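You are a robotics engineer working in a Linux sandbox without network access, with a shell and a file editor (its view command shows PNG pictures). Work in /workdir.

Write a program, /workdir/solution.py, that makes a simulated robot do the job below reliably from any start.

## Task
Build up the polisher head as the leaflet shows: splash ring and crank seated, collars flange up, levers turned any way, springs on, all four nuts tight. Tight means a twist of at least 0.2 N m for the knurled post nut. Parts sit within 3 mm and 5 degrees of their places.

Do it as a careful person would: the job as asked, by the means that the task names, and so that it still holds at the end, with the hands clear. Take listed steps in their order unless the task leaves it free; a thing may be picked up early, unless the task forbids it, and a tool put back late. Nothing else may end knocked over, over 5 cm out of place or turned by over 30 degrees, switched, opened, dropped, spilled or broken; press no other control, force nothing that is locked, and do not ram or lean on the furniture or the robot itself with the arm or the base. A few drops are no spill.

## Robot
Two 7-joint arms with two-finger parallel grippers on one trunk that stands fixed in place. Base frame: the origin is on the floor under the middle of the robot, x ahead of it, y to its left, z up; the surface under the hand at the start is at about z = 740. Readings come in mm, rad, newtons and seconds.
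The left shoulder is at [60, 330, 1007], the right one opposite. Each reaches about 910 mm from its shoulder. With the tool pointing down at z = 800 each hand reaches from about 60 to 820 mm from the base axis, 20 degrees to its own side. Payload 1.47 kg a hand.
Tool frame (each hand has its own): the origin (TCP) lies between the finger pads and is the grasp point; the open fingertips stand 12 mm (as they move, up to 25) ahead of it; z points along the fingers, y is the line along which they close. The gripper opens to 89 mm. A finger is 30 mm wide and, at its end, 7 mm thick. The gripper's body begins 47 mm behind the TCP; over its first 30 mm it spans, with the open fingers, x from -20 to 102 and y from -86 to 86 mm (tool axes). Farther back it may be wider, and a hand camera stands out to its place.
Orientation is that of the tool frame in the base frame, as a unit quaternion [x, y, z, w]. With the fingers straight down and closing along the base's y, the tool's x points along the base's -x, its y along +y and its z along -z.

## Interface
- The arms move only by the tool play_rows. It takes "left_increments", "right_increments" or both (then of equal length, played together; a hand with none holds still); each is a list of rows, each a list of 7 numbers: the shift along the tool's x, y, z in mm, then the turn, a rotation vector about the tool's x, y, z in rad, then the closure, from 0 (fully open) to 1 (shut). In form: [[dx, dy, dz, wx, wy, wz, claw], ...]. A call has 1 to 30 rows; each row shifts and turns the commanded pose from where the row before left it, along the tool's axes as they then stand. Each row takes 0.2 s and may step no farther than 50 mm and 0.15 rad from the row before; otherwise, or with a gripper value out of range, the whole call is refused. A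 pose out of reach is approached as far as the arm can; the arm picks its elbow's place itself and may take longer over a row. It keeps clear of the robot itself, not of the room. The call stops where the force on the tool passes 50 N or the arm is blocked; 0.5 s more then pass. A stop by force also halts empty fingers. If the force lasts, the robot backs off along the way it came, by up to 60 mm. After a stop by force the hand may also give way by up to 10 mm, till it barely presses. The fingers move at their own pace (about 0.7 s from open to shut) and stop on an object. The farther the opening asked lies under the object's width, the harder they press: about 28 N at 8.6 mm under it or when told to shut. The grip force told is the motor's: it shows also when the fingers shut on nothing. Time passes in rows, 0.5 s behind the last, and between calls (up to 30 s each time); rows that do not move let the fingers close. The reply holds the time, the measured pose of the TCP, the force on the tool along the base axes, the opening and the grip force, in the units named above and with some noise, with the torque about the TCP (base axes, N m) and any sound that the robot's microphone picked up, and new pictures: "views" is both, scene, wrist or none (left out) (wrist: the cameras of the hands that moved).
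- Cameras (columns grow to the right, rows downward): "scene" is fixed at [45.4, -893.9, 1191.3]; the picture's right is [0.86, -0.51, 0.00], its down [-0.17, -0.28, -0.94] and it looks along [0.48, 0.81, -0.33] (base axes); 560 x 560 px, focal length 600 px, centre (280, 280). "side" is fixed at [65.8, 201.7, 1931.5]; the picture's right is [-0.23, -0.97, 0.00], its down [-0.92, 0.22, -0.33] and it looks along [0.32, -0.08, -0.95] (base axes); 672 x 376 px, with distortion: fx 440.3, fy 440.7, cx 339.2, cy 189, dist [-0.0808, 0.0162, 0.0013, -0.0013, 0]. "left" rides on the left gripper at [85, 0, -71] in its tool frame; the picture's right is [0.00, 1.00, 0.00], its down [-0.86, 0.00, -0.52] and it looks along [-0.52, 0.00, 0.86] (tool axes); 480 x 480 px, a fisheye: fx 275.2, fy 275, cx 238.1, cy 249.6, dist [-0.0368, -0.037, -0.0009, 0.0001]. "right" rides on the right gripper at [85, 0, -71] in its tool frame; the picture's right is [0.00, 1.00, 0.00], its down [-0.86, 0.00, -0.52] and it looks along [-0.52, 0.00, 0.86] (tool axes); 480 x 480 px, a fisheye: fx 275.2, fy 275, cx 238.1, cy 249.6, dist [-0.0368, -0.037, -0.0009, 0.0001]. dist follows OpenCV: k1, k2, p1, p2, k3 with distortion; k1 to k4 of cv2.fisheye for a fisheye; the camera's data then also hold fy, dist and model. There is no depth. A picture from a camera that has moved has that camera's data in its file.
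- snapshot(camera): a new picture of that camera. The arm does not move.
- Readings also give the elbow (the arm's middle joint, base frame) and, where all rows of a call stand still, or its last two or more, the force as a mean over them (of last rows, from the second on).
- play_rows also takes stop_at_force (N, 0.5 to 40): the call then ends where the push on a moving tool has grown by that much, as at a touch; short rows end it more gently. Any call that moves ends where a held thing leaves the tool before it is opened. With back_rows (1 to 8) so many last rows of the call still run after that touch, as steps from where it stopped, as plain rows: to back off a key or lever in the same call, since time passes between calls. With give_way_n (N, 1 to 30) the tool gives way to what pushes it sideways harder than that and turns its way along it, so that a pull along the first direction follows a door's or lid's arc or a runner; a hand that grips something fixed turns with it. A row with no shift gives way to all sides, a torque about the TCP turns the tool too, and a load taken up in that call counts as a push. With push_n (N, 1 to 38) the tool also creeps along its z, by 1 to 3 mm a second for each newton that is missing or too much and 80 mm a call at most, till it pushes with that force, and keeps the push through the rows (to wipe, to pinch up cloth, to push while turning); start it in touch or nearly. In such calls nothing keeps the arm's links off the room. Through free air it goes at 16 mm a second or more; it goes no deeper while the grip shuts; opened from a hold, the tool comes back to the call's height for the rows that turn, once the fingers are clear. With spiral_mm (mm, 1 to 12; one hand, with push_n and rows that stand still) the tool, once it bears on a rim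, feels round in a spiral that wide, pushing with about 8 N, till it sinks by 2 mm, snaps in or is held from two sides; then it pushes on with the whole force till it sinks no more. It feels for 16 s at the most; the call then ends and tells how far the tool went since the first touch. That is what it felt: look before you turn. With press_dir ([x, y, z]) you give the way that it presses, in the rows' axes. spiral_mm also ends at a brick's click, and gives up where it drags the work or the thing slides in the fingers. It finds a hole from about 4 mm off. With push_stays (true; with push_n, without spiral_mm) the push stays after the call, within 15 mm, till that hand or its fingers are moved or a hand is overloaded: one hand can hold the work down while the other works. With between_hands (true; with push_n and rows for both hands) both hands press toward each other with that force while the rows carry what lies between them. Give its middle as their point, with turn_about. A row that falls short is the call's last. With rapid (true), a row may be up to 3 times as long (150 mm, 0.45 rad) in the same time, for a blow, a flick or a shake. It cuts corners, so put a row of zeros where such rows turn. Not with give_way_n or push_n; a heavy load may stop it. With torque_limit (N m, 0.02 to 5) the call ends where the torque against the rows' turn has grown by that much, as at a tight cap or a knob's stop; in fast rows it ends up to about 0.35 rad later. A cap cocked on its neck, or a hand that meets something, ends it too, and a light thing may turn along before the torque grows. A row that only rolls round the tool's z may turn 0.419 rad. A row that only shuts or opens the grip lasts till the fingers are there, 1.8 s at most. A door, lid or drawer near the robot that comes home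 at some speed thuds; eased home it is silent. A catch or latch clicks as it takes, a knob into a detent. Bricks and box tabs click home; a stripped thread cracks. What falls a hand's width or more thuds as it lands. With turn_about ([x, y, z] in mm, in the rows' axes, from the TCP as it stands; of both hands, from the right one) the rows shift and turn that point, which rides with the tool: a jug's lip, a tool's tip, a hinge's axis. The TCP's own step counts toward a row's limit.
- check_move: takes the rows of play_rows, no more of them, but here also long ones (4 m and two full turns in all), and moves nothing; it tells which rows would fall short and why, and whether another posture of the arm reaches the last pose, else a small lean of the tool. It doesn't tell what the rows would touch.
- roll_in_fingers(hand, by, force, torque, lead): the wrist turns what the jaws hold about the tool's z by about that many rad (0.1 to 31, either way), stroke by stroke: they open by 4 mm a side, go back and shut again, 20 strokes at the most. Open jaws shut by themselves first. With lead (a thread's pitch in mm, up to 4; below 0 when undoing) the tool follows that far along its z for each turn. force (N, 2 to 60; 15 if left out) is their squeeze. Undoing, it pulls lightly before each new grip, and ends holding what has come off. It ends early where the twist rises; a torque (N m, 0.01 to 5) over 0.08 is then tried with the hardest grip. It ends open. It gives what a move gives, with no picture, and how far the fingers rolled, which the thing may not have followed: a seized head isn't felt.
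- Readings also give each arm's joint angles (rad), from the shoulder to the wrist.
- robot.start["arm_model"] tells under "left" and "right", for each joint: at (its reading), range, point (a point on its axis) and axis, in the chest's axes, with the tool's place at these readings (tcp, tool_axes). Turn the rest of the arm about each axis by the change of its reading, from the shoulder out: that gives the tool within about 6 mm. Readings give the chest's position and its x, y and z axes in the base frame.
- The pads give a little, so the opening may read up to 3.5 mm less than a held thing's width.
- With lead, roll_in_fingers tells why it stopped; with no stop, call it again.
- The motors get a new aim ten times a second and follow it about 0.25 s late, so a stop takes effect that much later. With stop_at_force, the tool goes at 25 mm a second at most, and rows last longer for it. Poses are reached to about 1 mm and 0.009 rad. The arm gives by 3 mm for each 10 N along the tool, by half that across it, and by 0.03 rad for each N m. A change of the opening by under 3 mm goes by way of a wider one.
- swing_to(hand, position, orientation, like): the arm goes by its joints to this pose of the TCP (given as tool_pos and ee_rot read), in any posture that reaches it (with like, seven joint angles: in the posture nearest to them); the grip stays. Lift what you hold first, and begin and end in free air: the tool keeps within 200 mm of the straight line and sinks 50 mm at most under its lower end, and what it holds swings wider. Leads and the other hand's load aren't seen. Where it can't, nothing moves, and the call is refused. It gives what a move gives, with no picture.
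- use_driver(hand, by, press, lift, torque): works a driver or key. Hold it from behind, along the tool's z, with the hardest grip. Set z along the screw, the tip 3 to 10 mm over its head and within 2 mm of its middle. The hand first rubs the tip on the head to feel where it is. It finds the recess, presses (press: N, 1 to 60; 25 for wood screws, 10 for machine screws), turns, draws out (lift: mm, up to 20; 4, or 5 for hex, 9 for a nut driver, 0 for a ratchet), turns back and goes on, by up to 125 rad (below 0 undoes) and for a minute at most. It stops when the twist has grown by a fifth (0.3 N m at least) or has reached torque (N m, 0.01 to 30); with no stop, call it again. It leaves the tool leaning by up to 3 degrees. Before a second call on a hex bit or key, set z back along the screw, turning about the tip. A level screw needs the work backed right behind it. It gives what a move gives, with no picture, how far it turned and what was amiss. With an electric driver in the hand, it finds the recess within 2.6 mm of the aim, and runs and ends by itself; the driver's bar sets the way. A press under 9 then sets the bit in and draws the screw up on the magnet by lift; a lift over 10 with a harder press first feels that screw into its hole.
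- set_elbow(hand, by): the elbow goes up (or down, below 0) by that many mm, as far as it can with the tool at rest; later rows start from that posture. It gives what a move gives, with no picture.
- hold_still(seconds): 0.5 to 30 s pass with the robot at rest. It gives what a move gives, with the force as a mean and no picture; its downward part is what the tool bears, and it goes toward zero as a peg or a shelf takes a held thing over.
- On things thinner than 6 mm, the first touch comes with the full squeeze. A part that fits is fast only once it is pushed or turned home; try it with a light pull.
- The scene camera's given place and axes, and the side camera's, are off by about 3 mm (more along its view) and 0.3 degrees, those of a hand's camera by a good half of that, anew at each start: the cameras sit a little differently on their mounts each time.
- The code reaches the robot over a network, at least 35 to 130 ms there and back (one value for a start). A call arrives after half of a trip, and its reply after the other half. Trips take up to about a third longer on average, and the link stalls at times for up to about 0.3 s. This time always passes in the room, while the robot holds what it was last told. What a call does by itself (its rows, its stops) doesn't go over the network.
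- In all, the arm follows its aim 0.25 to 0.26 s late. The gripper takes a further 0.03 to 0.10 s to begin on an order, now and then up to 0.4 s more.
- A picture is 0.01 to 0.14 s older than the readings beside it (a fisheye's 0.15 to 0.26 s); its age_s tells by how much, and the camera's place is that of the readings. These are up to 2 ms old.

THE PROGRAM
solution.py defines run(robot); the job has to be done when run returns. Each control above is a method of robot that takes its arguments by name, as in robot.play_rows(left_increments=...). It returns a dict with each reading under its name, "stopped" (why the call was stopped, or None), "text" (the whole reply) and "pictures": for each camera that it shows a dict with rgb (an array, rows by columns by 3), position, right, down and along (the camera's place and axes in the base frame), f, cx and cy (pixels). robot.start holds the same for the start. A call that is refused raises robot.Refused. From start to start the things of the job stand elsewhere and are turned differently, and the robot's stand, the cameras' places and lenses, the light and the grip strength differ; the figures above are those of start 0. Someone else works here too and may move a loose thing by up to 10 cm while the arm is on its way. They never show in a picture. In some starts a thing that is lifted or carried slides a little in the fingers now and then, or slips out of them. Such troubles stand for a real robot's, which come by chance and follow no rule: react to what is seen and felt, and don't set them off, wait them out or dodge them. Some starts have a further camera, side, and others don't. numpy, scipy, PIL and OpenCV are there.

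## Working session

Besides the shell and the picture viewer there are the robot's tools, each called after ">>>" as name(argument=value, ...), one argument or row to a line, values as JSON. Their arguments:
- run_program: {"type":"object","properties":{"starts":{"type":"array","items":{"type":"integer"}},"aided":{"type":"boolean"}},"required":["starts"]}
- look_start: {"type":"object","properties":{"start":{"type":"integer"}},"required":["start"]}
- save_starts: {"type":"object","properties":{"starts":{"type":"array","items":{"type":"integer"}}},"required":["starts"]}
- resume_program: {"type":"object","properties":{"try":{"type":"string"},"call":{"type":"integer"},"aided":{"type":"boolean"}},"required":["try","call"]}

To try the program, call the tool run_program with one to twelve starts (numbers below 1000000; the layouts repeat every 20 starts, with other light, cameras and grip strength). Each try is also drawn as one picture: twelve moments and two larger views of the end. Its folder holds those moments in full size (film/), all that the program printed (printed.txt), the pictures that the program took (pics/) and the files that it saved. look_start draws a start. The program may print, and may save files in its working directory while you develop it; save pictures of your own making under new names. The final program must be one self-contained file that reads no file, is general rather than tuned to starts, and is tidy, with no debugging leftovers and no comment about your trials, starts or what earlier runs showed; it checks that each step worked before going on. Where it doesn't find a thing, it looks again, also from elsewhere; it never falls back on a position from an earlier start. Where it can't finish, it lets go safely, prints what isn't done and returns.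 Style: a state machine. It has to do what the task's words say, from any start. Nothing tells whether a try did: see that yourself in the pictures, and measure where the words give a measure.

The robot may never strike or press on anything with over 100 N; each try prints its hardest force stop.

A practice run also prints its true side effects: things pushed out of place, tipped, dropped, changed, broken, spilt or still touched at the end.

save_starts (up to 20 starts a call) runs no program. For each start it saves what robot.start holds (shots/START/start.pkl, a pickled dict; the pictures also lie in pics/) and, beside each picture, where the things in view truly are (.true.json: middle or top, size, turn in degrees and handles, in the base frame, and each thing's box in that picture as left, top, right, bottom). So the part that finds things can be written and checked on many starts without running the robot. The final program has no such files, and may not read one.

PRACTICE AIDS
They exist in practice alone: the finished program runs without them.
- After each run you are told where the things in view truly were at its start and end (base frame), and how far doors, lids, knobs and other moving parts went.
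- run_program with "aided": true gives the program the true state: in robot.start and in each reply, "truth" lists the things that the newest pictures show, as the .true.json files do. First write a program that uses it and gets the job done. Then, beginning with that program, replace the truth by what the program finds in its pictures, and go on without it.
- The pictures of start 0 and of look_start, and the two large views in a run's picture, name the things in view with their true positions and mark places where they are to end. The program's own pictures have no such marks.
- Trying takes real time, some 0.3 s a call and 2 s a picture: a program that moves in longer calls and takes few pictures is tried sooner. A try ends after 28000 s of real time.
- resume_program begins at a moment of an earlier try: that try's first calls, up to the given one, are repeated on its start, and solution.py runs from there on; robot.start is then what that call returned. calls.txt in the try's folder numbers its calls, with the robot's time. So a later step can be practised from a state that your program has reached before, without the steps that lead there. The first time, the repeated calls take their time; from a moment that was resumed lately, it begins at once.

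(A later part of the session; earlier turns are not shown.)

```bash
cd /workdir && cat src/g_plan.py src/e_bench.py
```

```text
# ---------------------------------------------------------------- planning a pick and place

LOOSE_TOP = BENCH + 36      # no loose part reaches higher, wherever it is moved
MIN_ROOM, MAX_LEAN, UPTURNED = 1.0, 56.0, 135.0
MEETING = (420.0, 0.0, 1000.0)   # where one hand gives a part to the other
CAMERA = (85.0, 0.0, -71.0)      # in the tool's frame


@dataclass
class Grip:
    pose: Pose           # of the tool in the part's frame
    width: float
    square: bool         # along the part's axis, so that it can be seated
    cost: float = 0.0


@dataclass
class Plan:
    arm: Arm
    grip: Grip
    opening: float
    goal: Pose           # of the part
    seats: bool          # the goal is the part's place on the head, not a spot on the mat
    taker: "Plan" = None      # how the other hand takes the part over at the goal, which is then in mid-air


def square_grips(kind):
    """Grips on the top of a part, along its axis."""
    above = fingertip(kind.width) - kind.depth
    if kind is RING:
        return [Grip(Pose(R=turn("z", a)) @ Pose([0, y, above], DOWN), kind.width, True) for a in range(0, 360, 15) for y in (-86.3, 86.3)]
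    if kind is LEVER:
        return [Grip(facing_down([0, 0, above + higher], a + b), kind.width, True, abs(b) / 10 + higher)
                for a in (0, 180) for b in (0, -20, 20) for higher in (0, 4)]
    # The crank's turn is seen best when its pin lies in line with the camera.
    return [Grip(facing_down([0, 0, above], a), kind.width, True, 6 * kind.keyed * abs(np.sin(np.radians(a)))) for a in range(0, 360, 15)]


def underside_grips(kind):
    """Grips on the bottom of an upturned part, along its axis; on a lever they pass between handle and pawl."""
    width = 26.6 if kind is COLLAR else kind.width
    return [Grip(Pose([0, 0, kind.depth - kind.height - fingertip(width)], turn("z", a)), width, False)
            for a in ((-15, 165) if kind is LEVER else range(0, 360, 15))]


def handle_grips(kind, direction=None):
    """Grips on the bulb of a lever's handle: from all round, or only those within 35 degrees of a direction."""
    bulb = HANDLE @ Pose([0, 0, 39], turn("y", -90))
    found = [Grip(bulb @ Pose(R=turn("x", roll) @ turn("z", a) @ DOWN @ turn("y", pitch)) @ Pose([aside, 0, -19 - higher]), 14.5, False,
                  abs(pitch) / 5 + abs(aside) / 2 + higher)
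             for roll, a, pitch, aside, higher in itertools.product(range(0, 360, 8), (0, 180), (0, -25, 25, -50, 50), (0, -9, 9), (0, 2))
             if kind is LEVER]
    return [grip for grip in found if direction is None or angle_between(grip.pose.R[:, 2], direction) < 35]


def corner_grips(part):
    """Leaning grips, with the corners of the pads, across a round part that has fallen over or stands close to something."""
    kind, found = part.kind, []
    below = np.r_[part.pose.apply([0, 0, -kind.height / 2])[:2], part.points[:, 2].min() + 2]
    if part.pose.tilt > 45:
        leans = itertools.product(heading(part.pose.R[:, 2]) + np.array([0, 180]), (-50, -40, -25, 25, 40, 50), [0], (3, 8))
    else:
        below[2] += max(kind.height - kind.depth - 6, 0)
        leans = itertools.product(range(0, 360, 15), (-45, -30, -18, -9, 1, 9, 18, 30, 45), (0, -8, 8), (8, 14))
    for yaw, pitch, roll, back in leans:
        R = turn("z", yaw) @ DOWN @ turn("y", pitch)
        corner = [15 * -np.sign(R[2, 0]), 0, fingertip(kind.width)]
        tip = Pose(below - back * unit(R[:, 2] * [1, 1, 0]) + kind.radius * np.sin(np.radians(abs(roll))) * UP, R @ turn("x", roll))
        found.append(Grip(part.pose.inverse() @ tip @ Pose(np.negative(corner)), kind.width, False, back / 4 + abs(roll) / 2))
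    return found


def release_gap(grip, opening):
    return opening if grip.square else grip.width + 8


def hover_over(tool, gap):
    """Where the hand waits and looks before it goes down to this pose."""
    hover = tool.backed(25)
    lowest = min(hover.apply(box_corners(15, gap / 2 + 8, 0, fingertip(gap)))[:, 2])
    return hover.backed(max(LOOSE_TOP + 6 - lowest, 0) / -tool.R[2, 2])


def entry_height(kind):
    """The height of a part's top face when it hangs just over what it goes onto."""
    return {RING: STUB_TOP, CRANK: STUB_TOP}.get(kind, POST_TIP) + kind.height + 12


def hides(obstacles, eye, part):
    """Whether anything stands between the camera and the part."""
    sight = part.pose.p - eye
    share = (obstacles - eye) @ sight / (sight @ sight)
    off = np.linalg.norm(obstacles - eye - share[:, None] * sight, axis=1)
    return bool(np.any((share > 0) & (share < 0.97) & (off < min(part.kind.radius, 20) * share)))


class Planner:
    """Finds an arm, a grip and a goal for one part."""

    def __init__(self, bench, arms, part, use):
        """use(arm) gets the other arm out of that arm's way."""
        self.bench, self.arms, self.part, self.use = bench, arms, part, use
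        self.obstacles = bench.obstacles(part)
        self.checks = 0

    def plan(self):
        """Straight to a seat if that can be done, else to a spot on the mat from where it can; None if neither."""
        part, kind = self.part, self.part.kind
        if part.pose.tilt > UPTURNED:
            return self.search(self.picks(underside_grips(kind) + handle_grips(kind, UP)), self.handover)
        square = self.picks(square_grips(kind) if part.pose.tilt < (90 if kind is LEVER else 30) else [])
        plan = self.search(square, self.to_seat) or self.search(square, self.to_mat)
        if plan or kind is RING:
            return plan
        return self.search(self.picks(handle_grips(kind) if kind is LEVER else corner_grips(part)), self.to_mat)

    def search(self, picks, method):
        self.checks = 0
        return next(filter(None, (method(*pick) for pick in picks if self.checks < 10)), None)

    def check(self, arm, waypoints):
        self.checks += 1
        self.use(arm)
        return arm.can_follow(waypoints)

    def picks(self, options):
        """Arm, grip and opening of each way to pick the part up without touching anything else, best first."""
        near, found = self.obstacles[np.linalg.norm(self.obstacles - self.part.pose.p, axis=1) < 400], []
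        for grip in options:
            tool = self.part.pose @ grip.pose
            if angle_between(tool.R[:, 2], -UP) > MAX_LEAN:
                continue
            arms = [arm for arm in self.arms if arm.reaches(tool) and arm.stretch(tool.backed(30).at_height(POST_TIP + 50)) < 1]
            for slack in (13.0, 8.0, 5.0) if arms else ():
                boxes, hover = gripper_boxes(grip.width + slack), hover_over(tool, grip.width + slack)
                if all(clearance(pose, boxes, near) >= MIN_ROOM for pose in (tool, tool.backed(12), hover, hover.shifted(40 * UP))):
                    room = min(clearance(pose, boxes, near, BENCH - 10) for pose in (tool, hover))
                    cost = grip.cost + max(7 - room, 0) + (13 - slack) / 2 + 4 * hides(near, hover.apply(CAMERA), self.part)
                    cost += sum(8 for R in self.part.bad_grips if np.trace(R.T @ tool.R) > 2.85)
                    found += [(cost + self.turning(arm, arm.pose, tool) + self.tipping(grip), arm, grip, grip.width + slack) for arm in arms]
                    break
        return [pick[1:] for pick in sorted(found, key=lambda pick: pick[0])]

    def tipping(self, grip):
        """Grips cost more, the farther they lean from the part's axis."""
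        return angle_between(grip.pose.R[:, 2], UP if self.part.pose.tilt > UPTURNED else -UP) / 3

    @staticmethod
    def turning(arm, start, goal):
        return abs(arm.swing(goal) - arm.swing(start)) / 90 + max(abs(arm.swing(goal) - 180) - 130, 0) / 20 + 50 * max(arm.stretch(goal) - 0.9, 0)

    def to_seat(self, arm, grip, opening):
        return self.first_workable(arm, grip, opening, self.seat_places(arm, grip), True)

    def to_mat(self, arm, grip, opening):
        return self.first_workable(arm, grip, opening, self.mat_places(arm, grip), False)

    def first_workable(self, arm, grip, opening, goals, seats):
        tool = self.part.pose @ grip.pose
        boxes = gripper_boxes(release_gap(grip, opening))
        for goal in goals:
            there = goal @ grip.pose
            over = there.shifted((entry_height(self.part.kind) - goal.p[2] if seats else 60) * UP)
            if arm.reaches(there) and arm.reaches(over) and all(
                    clearance(pose, boxes, self.obstacles) >= MIN_ROOM for pose in (there, over, there.shifted(15 * UP))):
                if self.check(arm, [hover_over(tool, opening), tool, tool.shifted(120 * UP), over.shifted(20 * UP), there]):
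                    return Plan(arm, grip, opening, goal, seats)
                break
        return None

    def handover(self, arm, grip, opening):
        """The hands meet level, with the part's top toward the other hand."""
        kind, tool = self.part.kind, self.part.pose @ grip.pose
        other = next(other for other in self.arms if other is not arm)
        fingers = grip.pose.apply(np.concatenate([sheet([-15, y, fingertip(grip.width)], [30, 0, 0], [0, 0, -40], 4.0)
                                                  for y in np.outer((-1, 1), grip.width / 2 + np.array([0, 7, 14])).flat]))
        takes = [take for take in square_grips(kind) + handle_grips(kind, -UP) if take.cost + angle_between(take.pose.R[:, 2], -UP) < 8
                 and clearance(take.pose, gripper_boxes(take.width + 10), fingers, -1000.0) > 5]
        goals = [Pose(MEETING, turn("x", 90 * arm.side) @ turn("z", roll)) for roll in range(0, 360, 30)]

        def strain(option):
            goal, take = option
            return max(abs(arm.swing(goal @ grip.pose) - 210), abs(other.swing(goal @ take.pose) - 210)) + 20 * take.cost

        if not takes or not self.check(arm, [hover_over(tool, opening), tool, tool.shifted(120 * UP)]):
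            return None
        goal, take = min(itertools.product(goals, takes), key=strain)
        return Plan(arm, grip, opening, goal, False, Plan(other, take, take.width + 16, goal, False))

    def seat_places(self, arm, grip):
        """The empty seats within reach, those that the other arm cannot serve first, each at the best turns."""
        kind, start = self.part.kind, self.part.pose @ grip.pose
        seats = [seat for seat in self.bench.seats(kind) if grip.square and serves(arm, seat)]
        for seat in sorted(seats, key=lambda seat: (sum(serves(a, seat) for a in self.arms), -seat.p[0])):
            goals = [seat @ Pose(R=turn("z", yaw)) for yaw in ([0] if kind is CRANK else range(0, 360, 15))]
            yield from sorted(goals, key=lambda goal: self.turning(arm, start, goal @ grip.pose) + self.awkwardness(goal, grip))

    def awkwardness(self, goal, grip):
        """The ring is best held halfway between two posts; a lever's handle is least in the way over the plate."""
        if self.part.kind is RING:
            return 4 * abs(np.sin(np.radians(2 * heading(self.bench.plate.local((goal @ grip.pose).p)))))
        if self.part.kind is LEVER:
            return abs(wrap(goal.yaw - heading(self.bench.plate.p - goal.p))) / 10
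        return 0.0

    def mat_places(self, arm, grip):
        """Free spots from where an arm can go on to a seat, with the part as near to upright as the grip allows."""
        stance = self.stance(grip)
        start = self.part.pose @ grip.pose
        spots = (spot for spot in self.spots if serves(arm, Pose(spot), 0.97) and flat_distance(spot, arm.shoulder) > 230)
        for spot in itertools.islice(spots, 0, 40 if stance else 0, 5):
            goals = [Pose(spot, turn("z", yaw)) @ stance for yaw in range(0, 360, 20)]
            yield from sorted(goals, key=lambda goal: self.turning(arm, start, goal @ grip.pose))

    def spots(self):
        """The free spots that an arm with an empty seat in easy reach can serve, best first."""
        seats = self.bench.seats(self.part.kind)
        helpers = [arm for arm in self.arms if any(serves(arm, seat, 0.93) for seat in seats)]
        spots, spare = self.bench.free_spots(self.part)
        costs = np.linalg.norm(spots - self.part.pose.p, axis=1) / 6 - np.minimum(spare, 50) + 60 * (spots[:, 0] > self.bench.plate.p[0] + 100)
        return [spot for spot in spots[np.argsort(costs)] if any(serves(arm, Pose(spot), 0.95) for arm in helpers or self.arms)]

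    def stance(self, grip):
        """The pose, over a spot, in which the part is let go: as near to standing as the hand can get it. None if too far."""
        kind, boxes = self.part.kind, gripper_boxes(grip.width + 8)
        axis = unit(np.cross(grip.pose.R[:, 2], -UP))
        leans = [0] if grip.square else [0, 12, 24, 34, 60, 90]
        pitches = [kind.rests[0][1]] + [0, -12] * (kind is LEVER and not grip.square)
        options = []
        for lean, pitch in itertools.product(leans, pitches):
            R = turn("y", pitch) @ Rotation.from_rotvec(axis * lean, degrees=True).as_matrix()
            pose = Pose([*(-R @ middle_of(kind))[:2], -(kind.skin[0] @ R[2]).min()], R)
            tool = pose @ grip.pose
            fall = max(MIN_ROOM + 0.5 - clearance(tool, boxes, floor=0.0), 0)
            if fall < 5 and angle_between(tool.R[:, 2], -UP) < MAX_LEAN:
                options.append((lean / 5 + abs(pitch - pitches[0]) / 5 + fall, pose.shifted(fall * UP)))
        return min(options, key=lambda option: option[0])[1] if options else None


def serves(arm, place, limit=1.0):
    """Whether the arm can work straight down at a place, and over it."""
    return arm.stretch(facing_down([*place.p[:2], POST_TIP + 70], 0)) < limit


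# ---------------------------------------------------------------- what is on the bench

def middle_of(kind):
    return (kind.skin[0].min(0) + kind.skin[0].max(0)) / 2


def pads(pose, offsets):
    return [pose.apply([x, y, 0])[:2] for x, y in offsets]


class Bench:
    """The fixtures, the loose parts and the parts already in place."""

    def __init__(self, plate, strip, leaflet, outline):
        self.plate, self.strip, self.leaflet, self.outline = plate, strip, leaflet, outline
        self.loose, self.placed = [], []

    @property
    def posts(self):
        return pads(self.plate, itertools.product((-POST_OFFSET, POST_OFFSET), repeat=2))

    @property
    def pegs(self):
        return pads(self.strip, [(0, y) for y in PEG_OFFSETS]) if self.strip else []

    def seats(self, kind):
        """The places of this kind that are still empty."""
        centres = self.posts if kind.count == 4 else [self.plate.p[:2]]
        return [Pose([*centre, kind.seat], self.plate.R) for centre in centres
                if not any(part.kind is kind and flat_distance(part.pose.p, centre) < 20 for part in self.placed)]

    def supports(self, point):
        """The heights on which a part near this point may rest."""
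        if self.strip and np.all(np.abs(self.strip.local(point)[:2]) < np.add(STRIP_HALF, 20)):
            return [BENCH, STRIP_TOP]
        return [BENCH]

    def fixture_points(self):
        clouds = [self.plate.apply(block(PLATE_HALF + 2, PLATE_HALF + 2, BENCH - PLATE_TOP, 0, 6.0)),
                  self.plate.apply(lathe([(0, BOSS_TOP - PLATE_TOP), (BOSS_RADIUS, BOSS_TOP - PLATE_TOP)], 6.0)[0]),
                  pin(7, BOSS_TOP, STUB_TOP, self.plate.p[:2])]
        clouds += [pin(POST_RADIUS, PLATE_TOP, POST_TIP, post) for post in self.posts]
        clouds += [pin(PEG_RADIUS, STRIP_TOP, PEG_TOP, peg) for peg in self.pegs]
        if self.strip:
            clouds.append(self.strip.apply(block(*STRIP_HALF, BENCH - STRIP_TOP, 0, 4.0)))
        if self.leaflet:
            half, slope, back = LEAFLET_HALF + 8, [LEAFLET_DEPTH, 0, LEAFLET_HEIGHT], [LEAFLET_DEPTH, 0, 0]
            clouds.append(self.leaflet.apply(sheet([-8, -half, 0], slope, [0, 2 * half, 0], 7.0)))
            sides = [sheet([-8, y, 0], back, [0, 0, LEAFLET_HEIGHT], 7.0) for y in (-half, half)]
            clouds += [self.leaflet.apply(p[p[:, 2] * LEAFLET_DEPTH < (p[:, 0] + 8) * LEAFLET_HEIGHT]) for p in sides]
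        return np.concatenate(clouds)

    def obstacles(self, without=None):
        """Points on everything but one part."""
        return np.concatenate([self.fixture_points()] + [part.points[::2] for part in self.loose + self.placed if part is not without])

    def room_for(self, part):
        """How far a part, seen from above, is from everything else."""
        return float(cKDTree(self.obstacles(part)[:, :2]).query(part.points[:, :2])[0].min())

    def free_spots(self, part):
        """Points on the mat with room for this part, and how much room each has to spare."""
        spots = sheet([*self.outline.min(0)[:2], BENCH], *np.diag(np.ptp(self.outline, axis=0))[:2], 15.0)
        sides = ConvexHull(self.outline[:, :2]).equations
        inside = -(spots[:, :2] @ sides[:, :2].T + sides[:, 2]).max(1)
        room = np.minimum(cKDTree(self.obstacles(part)[:, :2]).query(spots[:, :2])[0], inside)
        spare = room - np.linalg.norm(part.kind.skin[0][:, :2] - middle_of(part.kind)[:2], axis=1).max()
        return spots[spare > 15], spare[spare > 15]

    # Finding the loose parts.

    def searchable(self, view, pegs=True):
        """For each colour, the pixels where it can only belong to a loose part."""
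        room = ~view.mask_of([np.concatenate([self.outline, self.outline - UP])])
        known = [body for part in self.placed if part.kind is not RING for body in part.bodies]
        if self.leaflet:
            wedge = [(x, y, z) for y in (-LEAFLET_HALF - 8, LEAFLET_HALF + 8) for x, z in (
                (-5, 0), (LEAFLET_DEPTH + 30, 0), (LEAFLET_DEPTH + 30, LEAFLET_HEIGHT + 60))]
            known.append(self.leaflet.apply(wedge))
        coloured = ~grown(room | view.mask_of(known), 3)
        steel = [self.plate.apply(box_corners(PLATE_HALF + 2, PLATE_HALF + 2, BENCH - PLATE_TOP, 0))]
        steel += [drum_corners(POST_RADIUS + 1, PLATE_TOP, POST_TIP, post) for post in self.posts]
        steel += [drum_corners(PEG_RADIUS + 1, STRIP_TOP, PEG_TOP, peg) for peg in self.pegs if pegs]
        return {"blue": coloured, "brass": coloured.copy(), "grey": coloured & ~view.mask_of(steel, 2)}

    def update(self, view, held=None):
        """Checks the known parts against a view, forgets those that are gone and adds new ones."""
        free = self.searchable(view)

        def explain(part, margin=3):
            cover = view.mask_of(part.bodies, margin)
            for mask in free.values():
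                mask &= ~cover

        if held:
            explain(held, 12)
        for part in sorted(self.loose, key=lambda part: np.linalg.norm(part.pose.p - view.pose.p)):
            if steepness(view, part.pose.p) > 0.55 and not self.confirm(part, view, free[part.kind.colour]):
                self.loose.remove(part)
            else:
                explain(part)
        for colour, mask in free.items():
            for _ in range(2):
                new = [part for part in map(functools.partial(self.recognise, view, colour, mask), blobs(view, colour, mask)) if part]
                for part in new:
                    self.add(part)
                    explain(part)
                if not new:
                    break

    def forget(self, view):
        """Drops what is known of the parts that this view shows well, so that they are judged anew."""
        self.loose = [part for part in self.loose if steepness(view, part.pose.p) < 0.7
                      or lookup(view.clear, view.project(part.points)).min() < 0.5]

    def confirm(self, part, view, mask):
        """Measures a known part again; False if the view shows that it is not there."""
        matcher = Matcher(part.kind, view, view.evidence(part.kind.colour, mask), part.pose.p)
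        judged, agreement = matcher.agreement(part.pose)
        if judged < 0.7 or (agreement > 0.2 and matcher.range > max(part.seen_from, 200)):
            return True
        pose, _ = refine([matcher], part.pose, [2, 2, 0, 0, 0, 4 * (part.kind.keyed or part.pose.tilt > 45)], rounds=10)
        if matcher.agreement(pose)[1] < 0.2:
            return matcher.range > 1.5 * part.seen_from and agreement > -0.6
        part.pose, part.seen_from = pose, matcher.range
        return True

    def recognise(self, view, colour, mask, blob):
        """The part that best explains a blob of this colour; None if none does or too little of it is in view."""
        pixel, point, area = blob
        evidence, best = view.evidence(colour, mask), (None, 0.0)
        for kind in KINDS:
            matcher = Matcher(kind, view, evidence, point)
            if kind.colour != colour or not 0.2 < area / (np.pi * kind.radius ** 2 * (1 + kind.keyed)) < 3.5:
                continue
            pose, score = identify([matcher], pixel, self.supports(point))
            judged, agreement = matcher.agreement(pose)
            if agreement > 0.35 and score > best[1]:
                best = (Part(kind, pose, matcher.range) if judged > 0.7 else None, score)
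        return best[0]

    def inspect(self, part, views):
        """Finds from two views what a part is and how it lies; None if they do not both show one."""
        colour, middle = part.kind.colour, part.points.mean(0)
        self.loose = [other for other in self.loose if other is not part and not twins(other, part)]
        masks = [self.searchable(view, pegs=False)[colour] & ~view.mask_of([body for other in self.loose for body in other.bodies], 1)
                 for view in views]
        near = [blob for blob in blobs(views[0], colour, masks[0]) if flat_distance(blob[1], middle) < 35]
        if not near:
            return None
        pixel = np.average([blob[0] for blob in near], 0, [area * np.exp(-(flat_distance(point, middle) / 22) ** 2) for _, point, area in near])
        best = (None, 0.0)
        for kind in KINDS:
            if kind.colour != colour or (kind is RING) != (part.kind is RING):
                continue
            matchers = [Matcher(kind, view, view.evidence(colour, mask), middle) for view, mask in zip(views, masks)]
            pose, score = identify(matchers, pixel, self.supports(middle))
            found = Part(kind, self.settled(kind, pose), matchers[0].range, True, part.failures, part.bad_grips)
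            if score > best[1] and found.points[:, 2].min() > BENCH - 4 and min(m.agreement(pose)[1] for m in matchers) > 0.4:
                best = (found, score)
        if best[0]:
            self.loose.append(best[0])
        return best[0]

    def settled(self, kind, pose):
        """The pose with what is known of how parts rest: on a support, and square if nearly so."""
        for roll, pitch in kind.rests[:1] if kind is LEVER else kind.rests:
            rest = turn("y", pitch) @ turn("x", roll)
            if angle_between(pose.R[2], rest[2]) < (5 if kind is LEVER else 20):
                pose = Pose(pose.p, tipped(pose.R @ rest[2], UP) @ pose.R)
        lowest = pose.apply(kind.skin[0])[:, 2].min()
        support = min(self.supports(pose.p), key=lambda z: abs(z - lowest))
        return pose.shifted((support - lowest) * UP) if abs(support - lowest) < 4 else pose

    def add(self, new):
        """Adds a part; of two that are in the same place, the one seen from nearer is kept."""
        known = [part for part in self.loose if twins(part, new)]
        if all(part.seen_from > new.seen_from for part in known):
            self.loose = [part for part in self.loose if part not in known] + [new]


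def twins(a, b):
    """Whether two parts are so close that they must be one."""
    return a.kind.colour == b.kind.colour and flat_distance(a.points.mean(0), b.points.mean(0)) < 0.6 * (a.kind.radius + b.kind.radius)


def steepness(view, point):
    """The sine of the camera's elevation over a point."""
    return float(unit(view.pose.p - point)[2])


def blobs(view, colour, mask):
    """Pixel, place and area (mm², as the camera faces it) of each patch of a colour."""
    shown = view.evidence(colour, mask) > 0.2
    shown = cv2.morphologyEx(np.uint8(shown), cv2.MORPH_OPEN, np.ones((2, 2), np.uint8)) > 0
    count, labels = cv2.connectedComponents(np.uint8(grown(shown, 2)))
    found = []
    for label in range(1, count):
        rows, columns = np.nonzero(shown & (labels == label))
        pixel = np.array([columns.mean(), rows.mean()])
        point = view.point_at(pixel, BENCH + 15)
        area = len(rows) * (np.linalg.norm(point - view.pose.p) / view.focal[0]) ** 2
        if area > 60 and steepness(view, point) > 0.55:
            found.append((pixel, point, area))
    return found
```

```bash
cd /workdir && cat dev/hooks.py dev/sum.sh dev/st.sh dev/tr.sh dev/off.py
```

```text
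# ==== development hooks ====
import pickle as _pk, time as _tm, traceback as _tb, resource as _rs
np.set_printoptions(precision=1, suppress=True, linewidth=200)
_T = open("trace.txt", "w", buffering=1); _L = open("log.pkl", "wb"); _S = dict(clock=0.0, state="", n=0)
def _t(*a): __builtins__["print"](*a, file=_T) if isinstance(__builtins__, dict) else __builtins__.print(*a, file=_T)
def print(*a): _t("  !!", *a)
class _Proxy:
    def __init__(s, r): s.r = r; s.start = r.start; s.Refused = r.Refused; s.job = None
    def __getattr__(s, name):
        def call(**k):
            rep = getattr(s.r, name)(**k); _S["n"] += 1
            d = {a: b for a, b in rep.items() if a not in ("pictures",)}
            d["pictures"] = {c: dict(p, rgb=cv2.imencode(".png", p["rgb"])[1]) for c, p in (rep.get("pictures") or {}).items()}
            j = s.job; h = k.get("hand") or next((a[:-11] for a in k if a.endswith("_increments")), j.arm and j.arm.name)
            _pk.dump(dict(n=_S["n"], state=_S["state"], name=name, args=k, reply=d, hand=h, kind=j.part and j.part.kind.name,
                          err={a.name: a.mount_error for a in j.arms}, held=j.held and (j.held.p, j.held.R), part=j.part and (j.part.pose.p, j.part.pose.R)), _L); _L.flush()
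            if name == "check_move":
                if any("short" in a for a in rep): _t("    check:", rep["text"].replace("\n", " ")[:200])
                return rep
            _S["clock"] = rep["clock"]
            opts = {a: b for a, b in k.items() if "incre" not in a and a not in ("views", "hand", "position", "orientation", "like")}
            _t(f"    {_S['n']} {rep['clock']:.0f}s {h[0]}{"" if name == "play_rows" else " " + name} n{len(k.get(h + '_increments', []))}", opts or "", rep[h + "_tool_pos"], "F", rep[h + "_wrist_force"], "Tz", rep[h + "_wrist_torque"][2],
               "g", rep[h + "_finger_gap"], "j1 %.1f j7 %.1f" % tuple(rep[h + "_joint angles"][::6]), "PIC" if d["pictures"] else "", (rep["stopped"] or "")[:150])
            return rep
        return call
def _wrap(name):
    f = getattr(Job, name)
    def g(self):
        _S["state"] = name; c = _tm.process_time()
        p = self.part
        _t(f"{name} {_S['clock']:.0f}s", p.kind.name + f" {p.pose.p} tilt {p.pose.tilt:.0f} yaw {p.pose.yaw:.0f} f{p.failures}" if p and name != "choose" else "")
        if name == "choose" and self.bench:
            b = self.bench; pose = lambda q: q and (q.p, q.R)
            _pk.dump(dict(n=_S["n"], bench=dict(plate=pose(b.plate), strip=pose(b.strip), leaflet=pose(b.leaflet), outline=b.outline,
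                     loose=[(q.kind.name, pose(q.pose)) for q in b.loose], placed=[(q.kind.name, pose(q.pose)) for q in b.placed])), _L)
        r = f(self)
        if name == "approach" and self.plan:
            q = self.plan; _t("  plan", q.arm.name, "seat" if q.seats else "MAT", q.goal.p, "tilt %.0f" % q.goal.tilt, "open", q.opening, "square", q.grip.square)
        if name == "carry" and self.held:
            n = self.plan.grip.pose.inverse(); _t("  held", self.held.p, "d", self.held.p - n.p, Rotation.from_matrix(self.held.R @ n.R.T).as_rotvec(degrees=True))
        if name in ("survey", "measure_plate") and self.bench:
            b = self.bench; _t("  plate", b.plate.p.round(2).tolist(), "%.2f" % b.plate.yaw, [a.mount_error for a in self.arms], [sum(q.kind is k for q in b.loose) for k in KINDS])
        if _tm.process_time() - c > 2: _t("  cpu %.1f" % (_tm.process_time() - c))
        return r
    g.__name__ = name; setattr(Job, name, g)
for _n in "survey measure_plate search choose inspect approach grasp turn_over put_aside carry seat run_down tighten let_go set_down recover".split() + globals().get("_MORE", []):
    if hasattr(Job, _n): _wrap(_n)
def run(robot):
    t = _tm.time(); p = _Proxy(robot); p.job = Job(p)
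    try: p.job.run()
    except Exception: _t(_tb.format_exc()); raise
    finally: _t("real %.0f cpu %.0f mem %d" % (_tm.time() - t, _tm.process_time(), _rs.getrusage(_rs.RUSAGE_SELF).ru_maxrss / 1000))
#!/bin/sh
# sum.sh run : problems per start
for d in /workdir/runs/$(printf %03d $1)_start*; do echo "== ${d##*_} $(tail -1 $d/trace.txt)"
awk '/^    [0-9]/{n=$1} /!!/&&!/is in place/{sub(/ *!! /,""); printf "  @%s %s\n",n,substr($0,1,130)} /Traceback/{print "  CRASH"}' $d/trace.txt | uniq -f1 -c | sed 's/^ *//' | head -${2:-8}; done
#!/bin/sh
# st.sh run start [from to]: states only
awk -v a=${3:-0} -v b=${4:-99999} '/^    [0-9]/{n=$1} n>=a&&n<=b&&!/^    [0-9]/&&!/^(choose|grasp|  held|  cpu|put_aside|set_down|carry)/{print n, $0}' /workdir/runs/$(printf %03d $1)_start$2/trace.txt | sed 's/  */ /g; s/\. / /g' | cut -c1-${5:-130}
#!/bin/sh
# tr.sh run start from to  (call numbers)
f=/workdir/runs/$(printf %03d $1)_start$2/trace.txt
awk -v a=$3 -v b=$4 '/^    [0-9]/{n=$1} n>=a&&n<=b' $f | sed "s/, / /g; s/  */ /g; s/'//g; s/stop_at_force/saf/; s/stopped in row/SR/; s/ (left hand)//; s/ (right hand)//; s/the force on the tool changed by as much.*/touch/; s/ j7 / j/" | cut -c1-${5:-150}
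import sys;sys.path.insert(0,'/workdir')
from main import *
import pickle,json,glob
np.set_printoptions(precision=2,suppress=True,linewidth=200)
def tool(l,h): return Pose(l[h+'_tool_pos'],Rotation.from_quat(l[h+'_ee_rot']).as_matrix())
def mkview(l,h,e=(0,0,0)): return View(l['pictures'][h],tool(l,h),l[h+'_finger_gap'],np.array(e,float))
def start(s): return pickle.load(open(f'/workdir/shots/{s}/start.pkl','rb'))
def runlog(n): return pickle.load(open(glob.glob(f'/workdir/runs/{n:03d}_*')[0]+'/log.pkl','rb'))
def save(n,rgb): cv2.imwrite('/workdir/view/'+n,np.clip(rgb,0,255).astype(np.uint8)[...,::-1])
def grid(ims,cols):
    H=max(i.shape[0] for i in ims);W=max(i.shape[1] for i in ims)
    ims=[cv2.copyMakeBorder(np.clip(i,0,255).astype(np.uint8),0,H-i.shape[0],0,W-i.shape[1],0) for i in ims]
    while len(ims)%cols: ims.append(ims[0]*0)
    return np.vstack([np.hstack(ims[i:i+cols]) for i in range(0,len(ims),cols)])
def classes(v):
    c=v.colours;o=np.zeros(v.rgb.shape)
    for k,col in dict(mat=(0,70,0),steel=(230,230,230),wood=(160,80,30),brass=(255,230,0),blue=(0,80,255),black=(-80,-200,-60)).items(): o+=c[k][...,None]*col
    return o
def rlog(n,s): return pickle.load(open(f'/workdir/runs/{n:03d}_start{s}/log.pkl','rb'))
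def truths(L):
    T={}
    for t,h,l in L:
        for th in l.get('truth',[]): T[(th['name'],tuple(th['centre']))]=th
    return list(T.values())
CEN={'splash ring':(0,0,-8),'crank':(0,0,-1.5),'collar':(0,0,-15),'lever':(17,3,-5.8),'spring':(0,0,-9),'nut':(0,0,-8)}
def report(parts,T):
    for p in sorted(parts,key=lambda p:KINDS.index(p.kind)):
        c=p.pose.apply(CEN[p.kind.name]); th=min(T,key=lambda t:np.linalg.norm(c-t['centre']))
        d=c-th['centre']
        print('%-7s'%p.kind.name[-6:],c,'r%.0f'%p.seen_from,'tilt %.0f'%p.pose.tilt, ('err',d,'tilt',th['tilt'],'dyaw %.1f'%wrap(p.pose.yaw-th['yaw']) if p.kind.keyed else '',th['name'][-6:]) if np.linalg.norm(d)<25 else '-')
def draw(im,v,part,f=1,o=(0,0),col=(255,0,0)):
    m=Matcher(part.kind,v,None,part.pose.p); uv,_,w=m.outline(part.pose.p[None],part.pose.R[None])
    for u in uv[0][w[0]>0.05]: cv2.circle(im,tuple(int(round(c)) for c in (u-o+.5)*f-.5),max(0,int(f//4)),col,-1)
def crop(v,part,n=110,f=2.4,text=''):
    c=np.round(v.project(part.points.mean(0))).astype(int); o=c-n//2
    im=np.pad(v.rgb,((300,300),(300,300),(0,0)))[o[1]+300:o[1]+300+n,o[0]+300:o[0]+300+n]
    im=cv2.resize(im,None,fx=f,fy=f,interpolation=cv2.INTER_CUBIC); draw(im,v,part,f,o)
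    cv2.putText(im,text,(3,15),0,0.5,(255,255,0),1); return im
def mkbench(vs):
    p=find_plate(vs);p=refine_plate(vs,p);ch=Chart(vs,BENCH,('grey','mat'))
    return Bench(p,find_strip(vs),find_leaflet(ch,p),find_outline(ch))
def hlog(n,s):
    """new-format log: (calls, benches)"""
    C=[];B=[]
    with open(f'/workdir/runs/{n:03d}_start{s}/log.pkl','rb') as f:
        while True:
            try: d=pickle.load(f)
            except Exception: break
            (B if 'bench' in d else C).append(d)
    return C,B
def hview(d,err=None):
    h=d['hand'];r=dict(d['reply']);p=r['pictures'][h]
    r['pictures']={h:dict(p,rgb=cv2.imdecode(p['rgb'],1))}
    return mkview(r,h,d['err'][h] if err is None else err)
KN={k.name:k for k in KINDS}
def hbench(B,n):
    d=[b for b in B if b['n']<=n][-1]['bench'];P=lambda q:q and Pose(*q)
    b=Bench(P(d['plate']),P(d['strip']),P(d['leaflet']),d['outline'])
    b.loose=[Part(KN[k],P(q)) for k,q in d['loose']];b.placed=[Part(KN[k],P(q)) for k,q in d['placed']]
    return b
def pics(C,state=None,kind=None): return [d for d in C if d['reply']['pictures'] and state in(None,d['state']) and kind in(None,d['kind'])]
class FakeRobot:
    Refused=ValueError
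    def __init__(s,st): s.start=st
    def check_move(s,**k): return {}
```

```bash
cd /workdir && sh dev/tr.sh 20 1 225 260 200
```

```text
 225 530s r n18 [427.6 114.8 905.4] F [-0.3 0.0 -0.2] Tz 0.0 g 20.2 j1 0.6 j-0.3 PIC 
 held [-0.1 0. 8.9] d [-0.1 0. -1.1] [ 0.1 0. -0.2]
seat 530s spring [ 367.9 -219.2 758. ] tilt 0 yaw 0 f0.0
 226 531s r n2 [428.7 114.7 905.4] F [0.6 0.8 0.4] Tz -0.02 g 20.2 j1 0.6 j-0.3 
 227 534s r n16 {saf: 6.0} [428.4 114.8 874.2] F [-1.2 -1.9 1.5] Tz 0.0 g 20.2 j1 0.6 j-0.3 SR 13: touch
 228 537s r n2 {push_n: 9 spiral_mm: 2.5} [427.7 113.4 862.4] F [0.3 -0.6 1.3] Tz 0.03 g 20.2 j1 0.5 j-0.3 SR 2: it sank and bears again or is held from two sides; the commanded pose is now the measur
let_go 537s spring [428.5 115.1 853. ] tilt 0 yaw 30 f0.0
 229 538s r n1 [427.7 113.5 862.3] F [0.2 -0.5 -0.3] Tz 0.01 g 34.5 j1 0.5 j-0.3 
 230 540s r n5 [428.8 113.3 906.4] F [0.2 -0.4 -0.1] Tz 0.0 g 34.5 j1 0.5 j-0.3 PIC 
 !! the spring is in place
choose 540s 
inspect 540s spring [679.4 -19.7 750.2] tilt 90 yaw 111 f0.0
 231 543s r n16 [633.6 47.8 980.1] F [0.0 -0.8 -0.3] Tz -0.02 g 88.8 j1 0.5 j-2.0 PIC 
 !! inspect: the right hand did not get to its aim: right hand out of reach approached as far as the arm can: row 12 (row 12: the arm is stretched; short by 17.0 mm and 0.105 rad)
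recover 543s spring [679.4 -19.7 750.2] tilt 90 yaw 111 f0.0
 232 544s r n3 [633.1 48.2 980.3] F [0.7 0.6 -0.7] Tz -0.04 g 88.8 j1 0.5 j-2.0 
 233 545s r n3 [613.3 34.3 981.0] F [-0.4 -0.8 -0.1] Tz 0.01 g 88.8 j1 0.3 j-2.0 
 234 546s r n3 [613.6 34.0 959.6] F [-0.1 -0.3 -0.1] Tz -0.01 g 88.8 j1 0.3 j-1.9 PIC 
choose 546s 
inspect 546s spring [676.1 -19.2 750.2] tilt 90 yaw 114 f1.0
 235 548s r n5 [643.5 33.5 977.5] F [-0.6 -0.4 0.0] Tz -0.01 g 88.8 j1 0.5 j-2.2 PIC 
 !! inspect: the right hand did not get to its aim: right hand out of reach approached as far as the arm can: row 2 (row 2: the arm is stretched; short by 19.0 mm and 0.087 rad)
recover 548s spring [676.1 -19.2 750.2] tilt 90 yaw 114 f1.0
 236 549s r n3 [643.6 33.1 977.4] F [-1.0 -0.1 0.1] Tz 0.01 g 88.8 j1 0.5 j-2.2 
 237 550s r n3 [622.8 19.7 977.1] F [-0.1 0.2 0.5] Tz -0.03 g 88.8 j1 0.3 j-2.1 
 238 551s r n3 [622.6 20.2 960.5] F [-0.1 0.8 0.6] Tz 0.04 g 88.8 j1 0.3 j-2.1 PIC 
choose 551s 
inspect 551s spring [672.9 -21.8 750.2] tilt 90 yaw 139 f2.0
 239 552s r n4 [648.4 25.7 976.0] F [-0.5 0.5 -0.6] Tz 0.0 g 88.8 j1 0.4 j-2.3 PIC 
 !! inspect: the right hand did not get to its aim: right hand out of reach approached as far as the arm can: row 1 (row 1: the arm is stretched; short by 7.0 mm and 0.017 rad)
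recover 552s spring [672.9 -21.8 750.2] tilt 90 yaw 139 f2.0
 240 554s r n3 [648.4 25.0 976.1] F [0.5 -0.3 -0.5] Tz 0.0 g 88.8 j1 0.4 j-2.3 
 241 555s r n3 [628.0 12.5 976.7] F [1.4 0.0 -0.5] Tz 0.01 g 88.8 j1 0.2 j-2.2 
 242 556s r n3 [627.9 12.9 960.0] F [0.2 -0.6 1.2] Tz -0.01 g 88.8 j1 0.2 j-2.2 PIC 
choose 556s 
inspect 556s spring [671.4 -23.8 750.2] tilt 90 yaw 156 f3.0
 243 557s r n4 [651.5 21.0 976.4] F [0.5 -0.2 -0.1] Tz 0.05 g 88.8 j1 0.4 j-2.4 PIC 
 !! inspect: the right hand did not get to its aim: right hand out of reach approached as far as the arm can: row 1 (row 1: the arm is stretched; short by 6.0 mm and 0.017 rad)
recover 557s spring [671.4 -23.8 750.2] tilt 90 yaw 156 f3.0
 244 558s r n3 [650.9 21.2 976.6] F [0.0 0.5 -0.4] Tz -0.03 g 88.8 j1 0.4 j-2.4 
 245 559s r n3 [629.8 8.4 976.3] F [0.0 0.8 -0.2] Tz -0.06 g 88.8 j1 0.2 j-2.3 
 246 560s r n3 [630.1 8.2 960.1] F [0.0 -1.0 -0.5] Tz 0.01 g 88.8 j1 0.2 j-2.3 PIC 
choose 560s 
search 560s 
 247 564s r n15 [380.2 -430.8 1024.6] F [1.1 -0.4 -0.1] Tz 0.02 g 88.8 j1 -0.6 j-3.0 PIC 
 248 567s r n10 [401.1 -129.3 1025.6] F [-0.4 -0.7 -0.4] Tz 0.01 g 88.8 j1 -0.3 j-2.8 PIC 
 249 569s r n8 [600.3 -249.9 1025.0] F [-0.2 0.8 -0.2] Tz 0.01 g 88.8 j1 -0.4 j-2.8 PIC 
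choose 569s 
inspect 569s spring [682.2 -26.5 758. ] tilt 0 yaw 0 f0.0
 250 572s r n7 [678.5 -86.7 999.5] F [0.5 -0.1 0.6] Tz -0.02 g 88.8 j1 0.1 j-2.6 PIC 
 251 573s r n6 [679.4 -54.3 999.4] F [-0.1 0.1 -0.2] Tz 0.04 g 88.8 j1 0.3 j-2.6 PIC 
 !! inspect: the right hand did not get to its aim: right hand out of reach approached as far as the arm can: row 2 (row 2: the arm is stretched; short by 28.0 mm and 0.0 rad)
recover 573s spring [682.2 -26.5 758. ] tilt 0 yaw 0 f0.0
 252 574s r n3 [679.5 -54.5 999.6] F [-0.5 0.2 -0.5] Tz 0.02 g 88.8 j1 0.3 j-2.6 
 253 575s r n3 [658.2 -64.3 999.7] F [0.2 0.4 0.1] Tz 0.01 g 88.8 j1 0.2 j-2.5 
 254 576s r n3 [657.2 -64.3 961.3] F [0.0 -0.6 0.1] Tz 0.04 g 88.8 j1 0.1 j-2.5 PIC 
choose 576s 
inspect 576s spring [681.4 -28.1 758. ] tilt 0 yaw 0 f1.0
 255 578s r n4 [678.0 -87.6 999.9] F [0.4 0.5 -0.4] Tz 0.02 g 88.8 j1 0.2 j-2.6 PIC 
 256 579s r n5 [677.7 -47.2 998.9] F [0.6 0.1 -0.2] Tz 0.0 g 88.8 j1 0.3 j-2.6 PIC 
 !! inspect: the right hand did not get to its aim: right hand out of reach approached as far as the arm can: row 2 (row 2: the arm is stretched; short by 41.0 mm and 0.0 rad)
recover 579s spring [681.4 -28.1 758. ] tilt 0 yaw 0 f1.0
 257 580s r n3 [677.7 -47.5 998.5] F [-0.5 -0.6 0.2] Tz -0.01 g 88.8 j1 0.3 j-2.6 
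 258 582s r n3 [656.4 -57.7 997.9] F [0.3 -1.1 1.5] Tz -0.01 g 88.8 j1 0.2 j-2.5 
 259 583s r n3 [655.5 -58.2 960.6] F [0.3 0.4 0.4] Tz -0.02 g 88.8 j1 0.1 j-2.5 PIC 
choose 583s 
inspect 583s spring [681. -28. 758.] tilt 0 yaw 0 f2.0
 260 584s r n4 [676.8 -87.6 999.7] F [-0.1 -0.4 0.1] Tz 0.01 g 88.8 j1 0.1 j-2.6 PIC 
```

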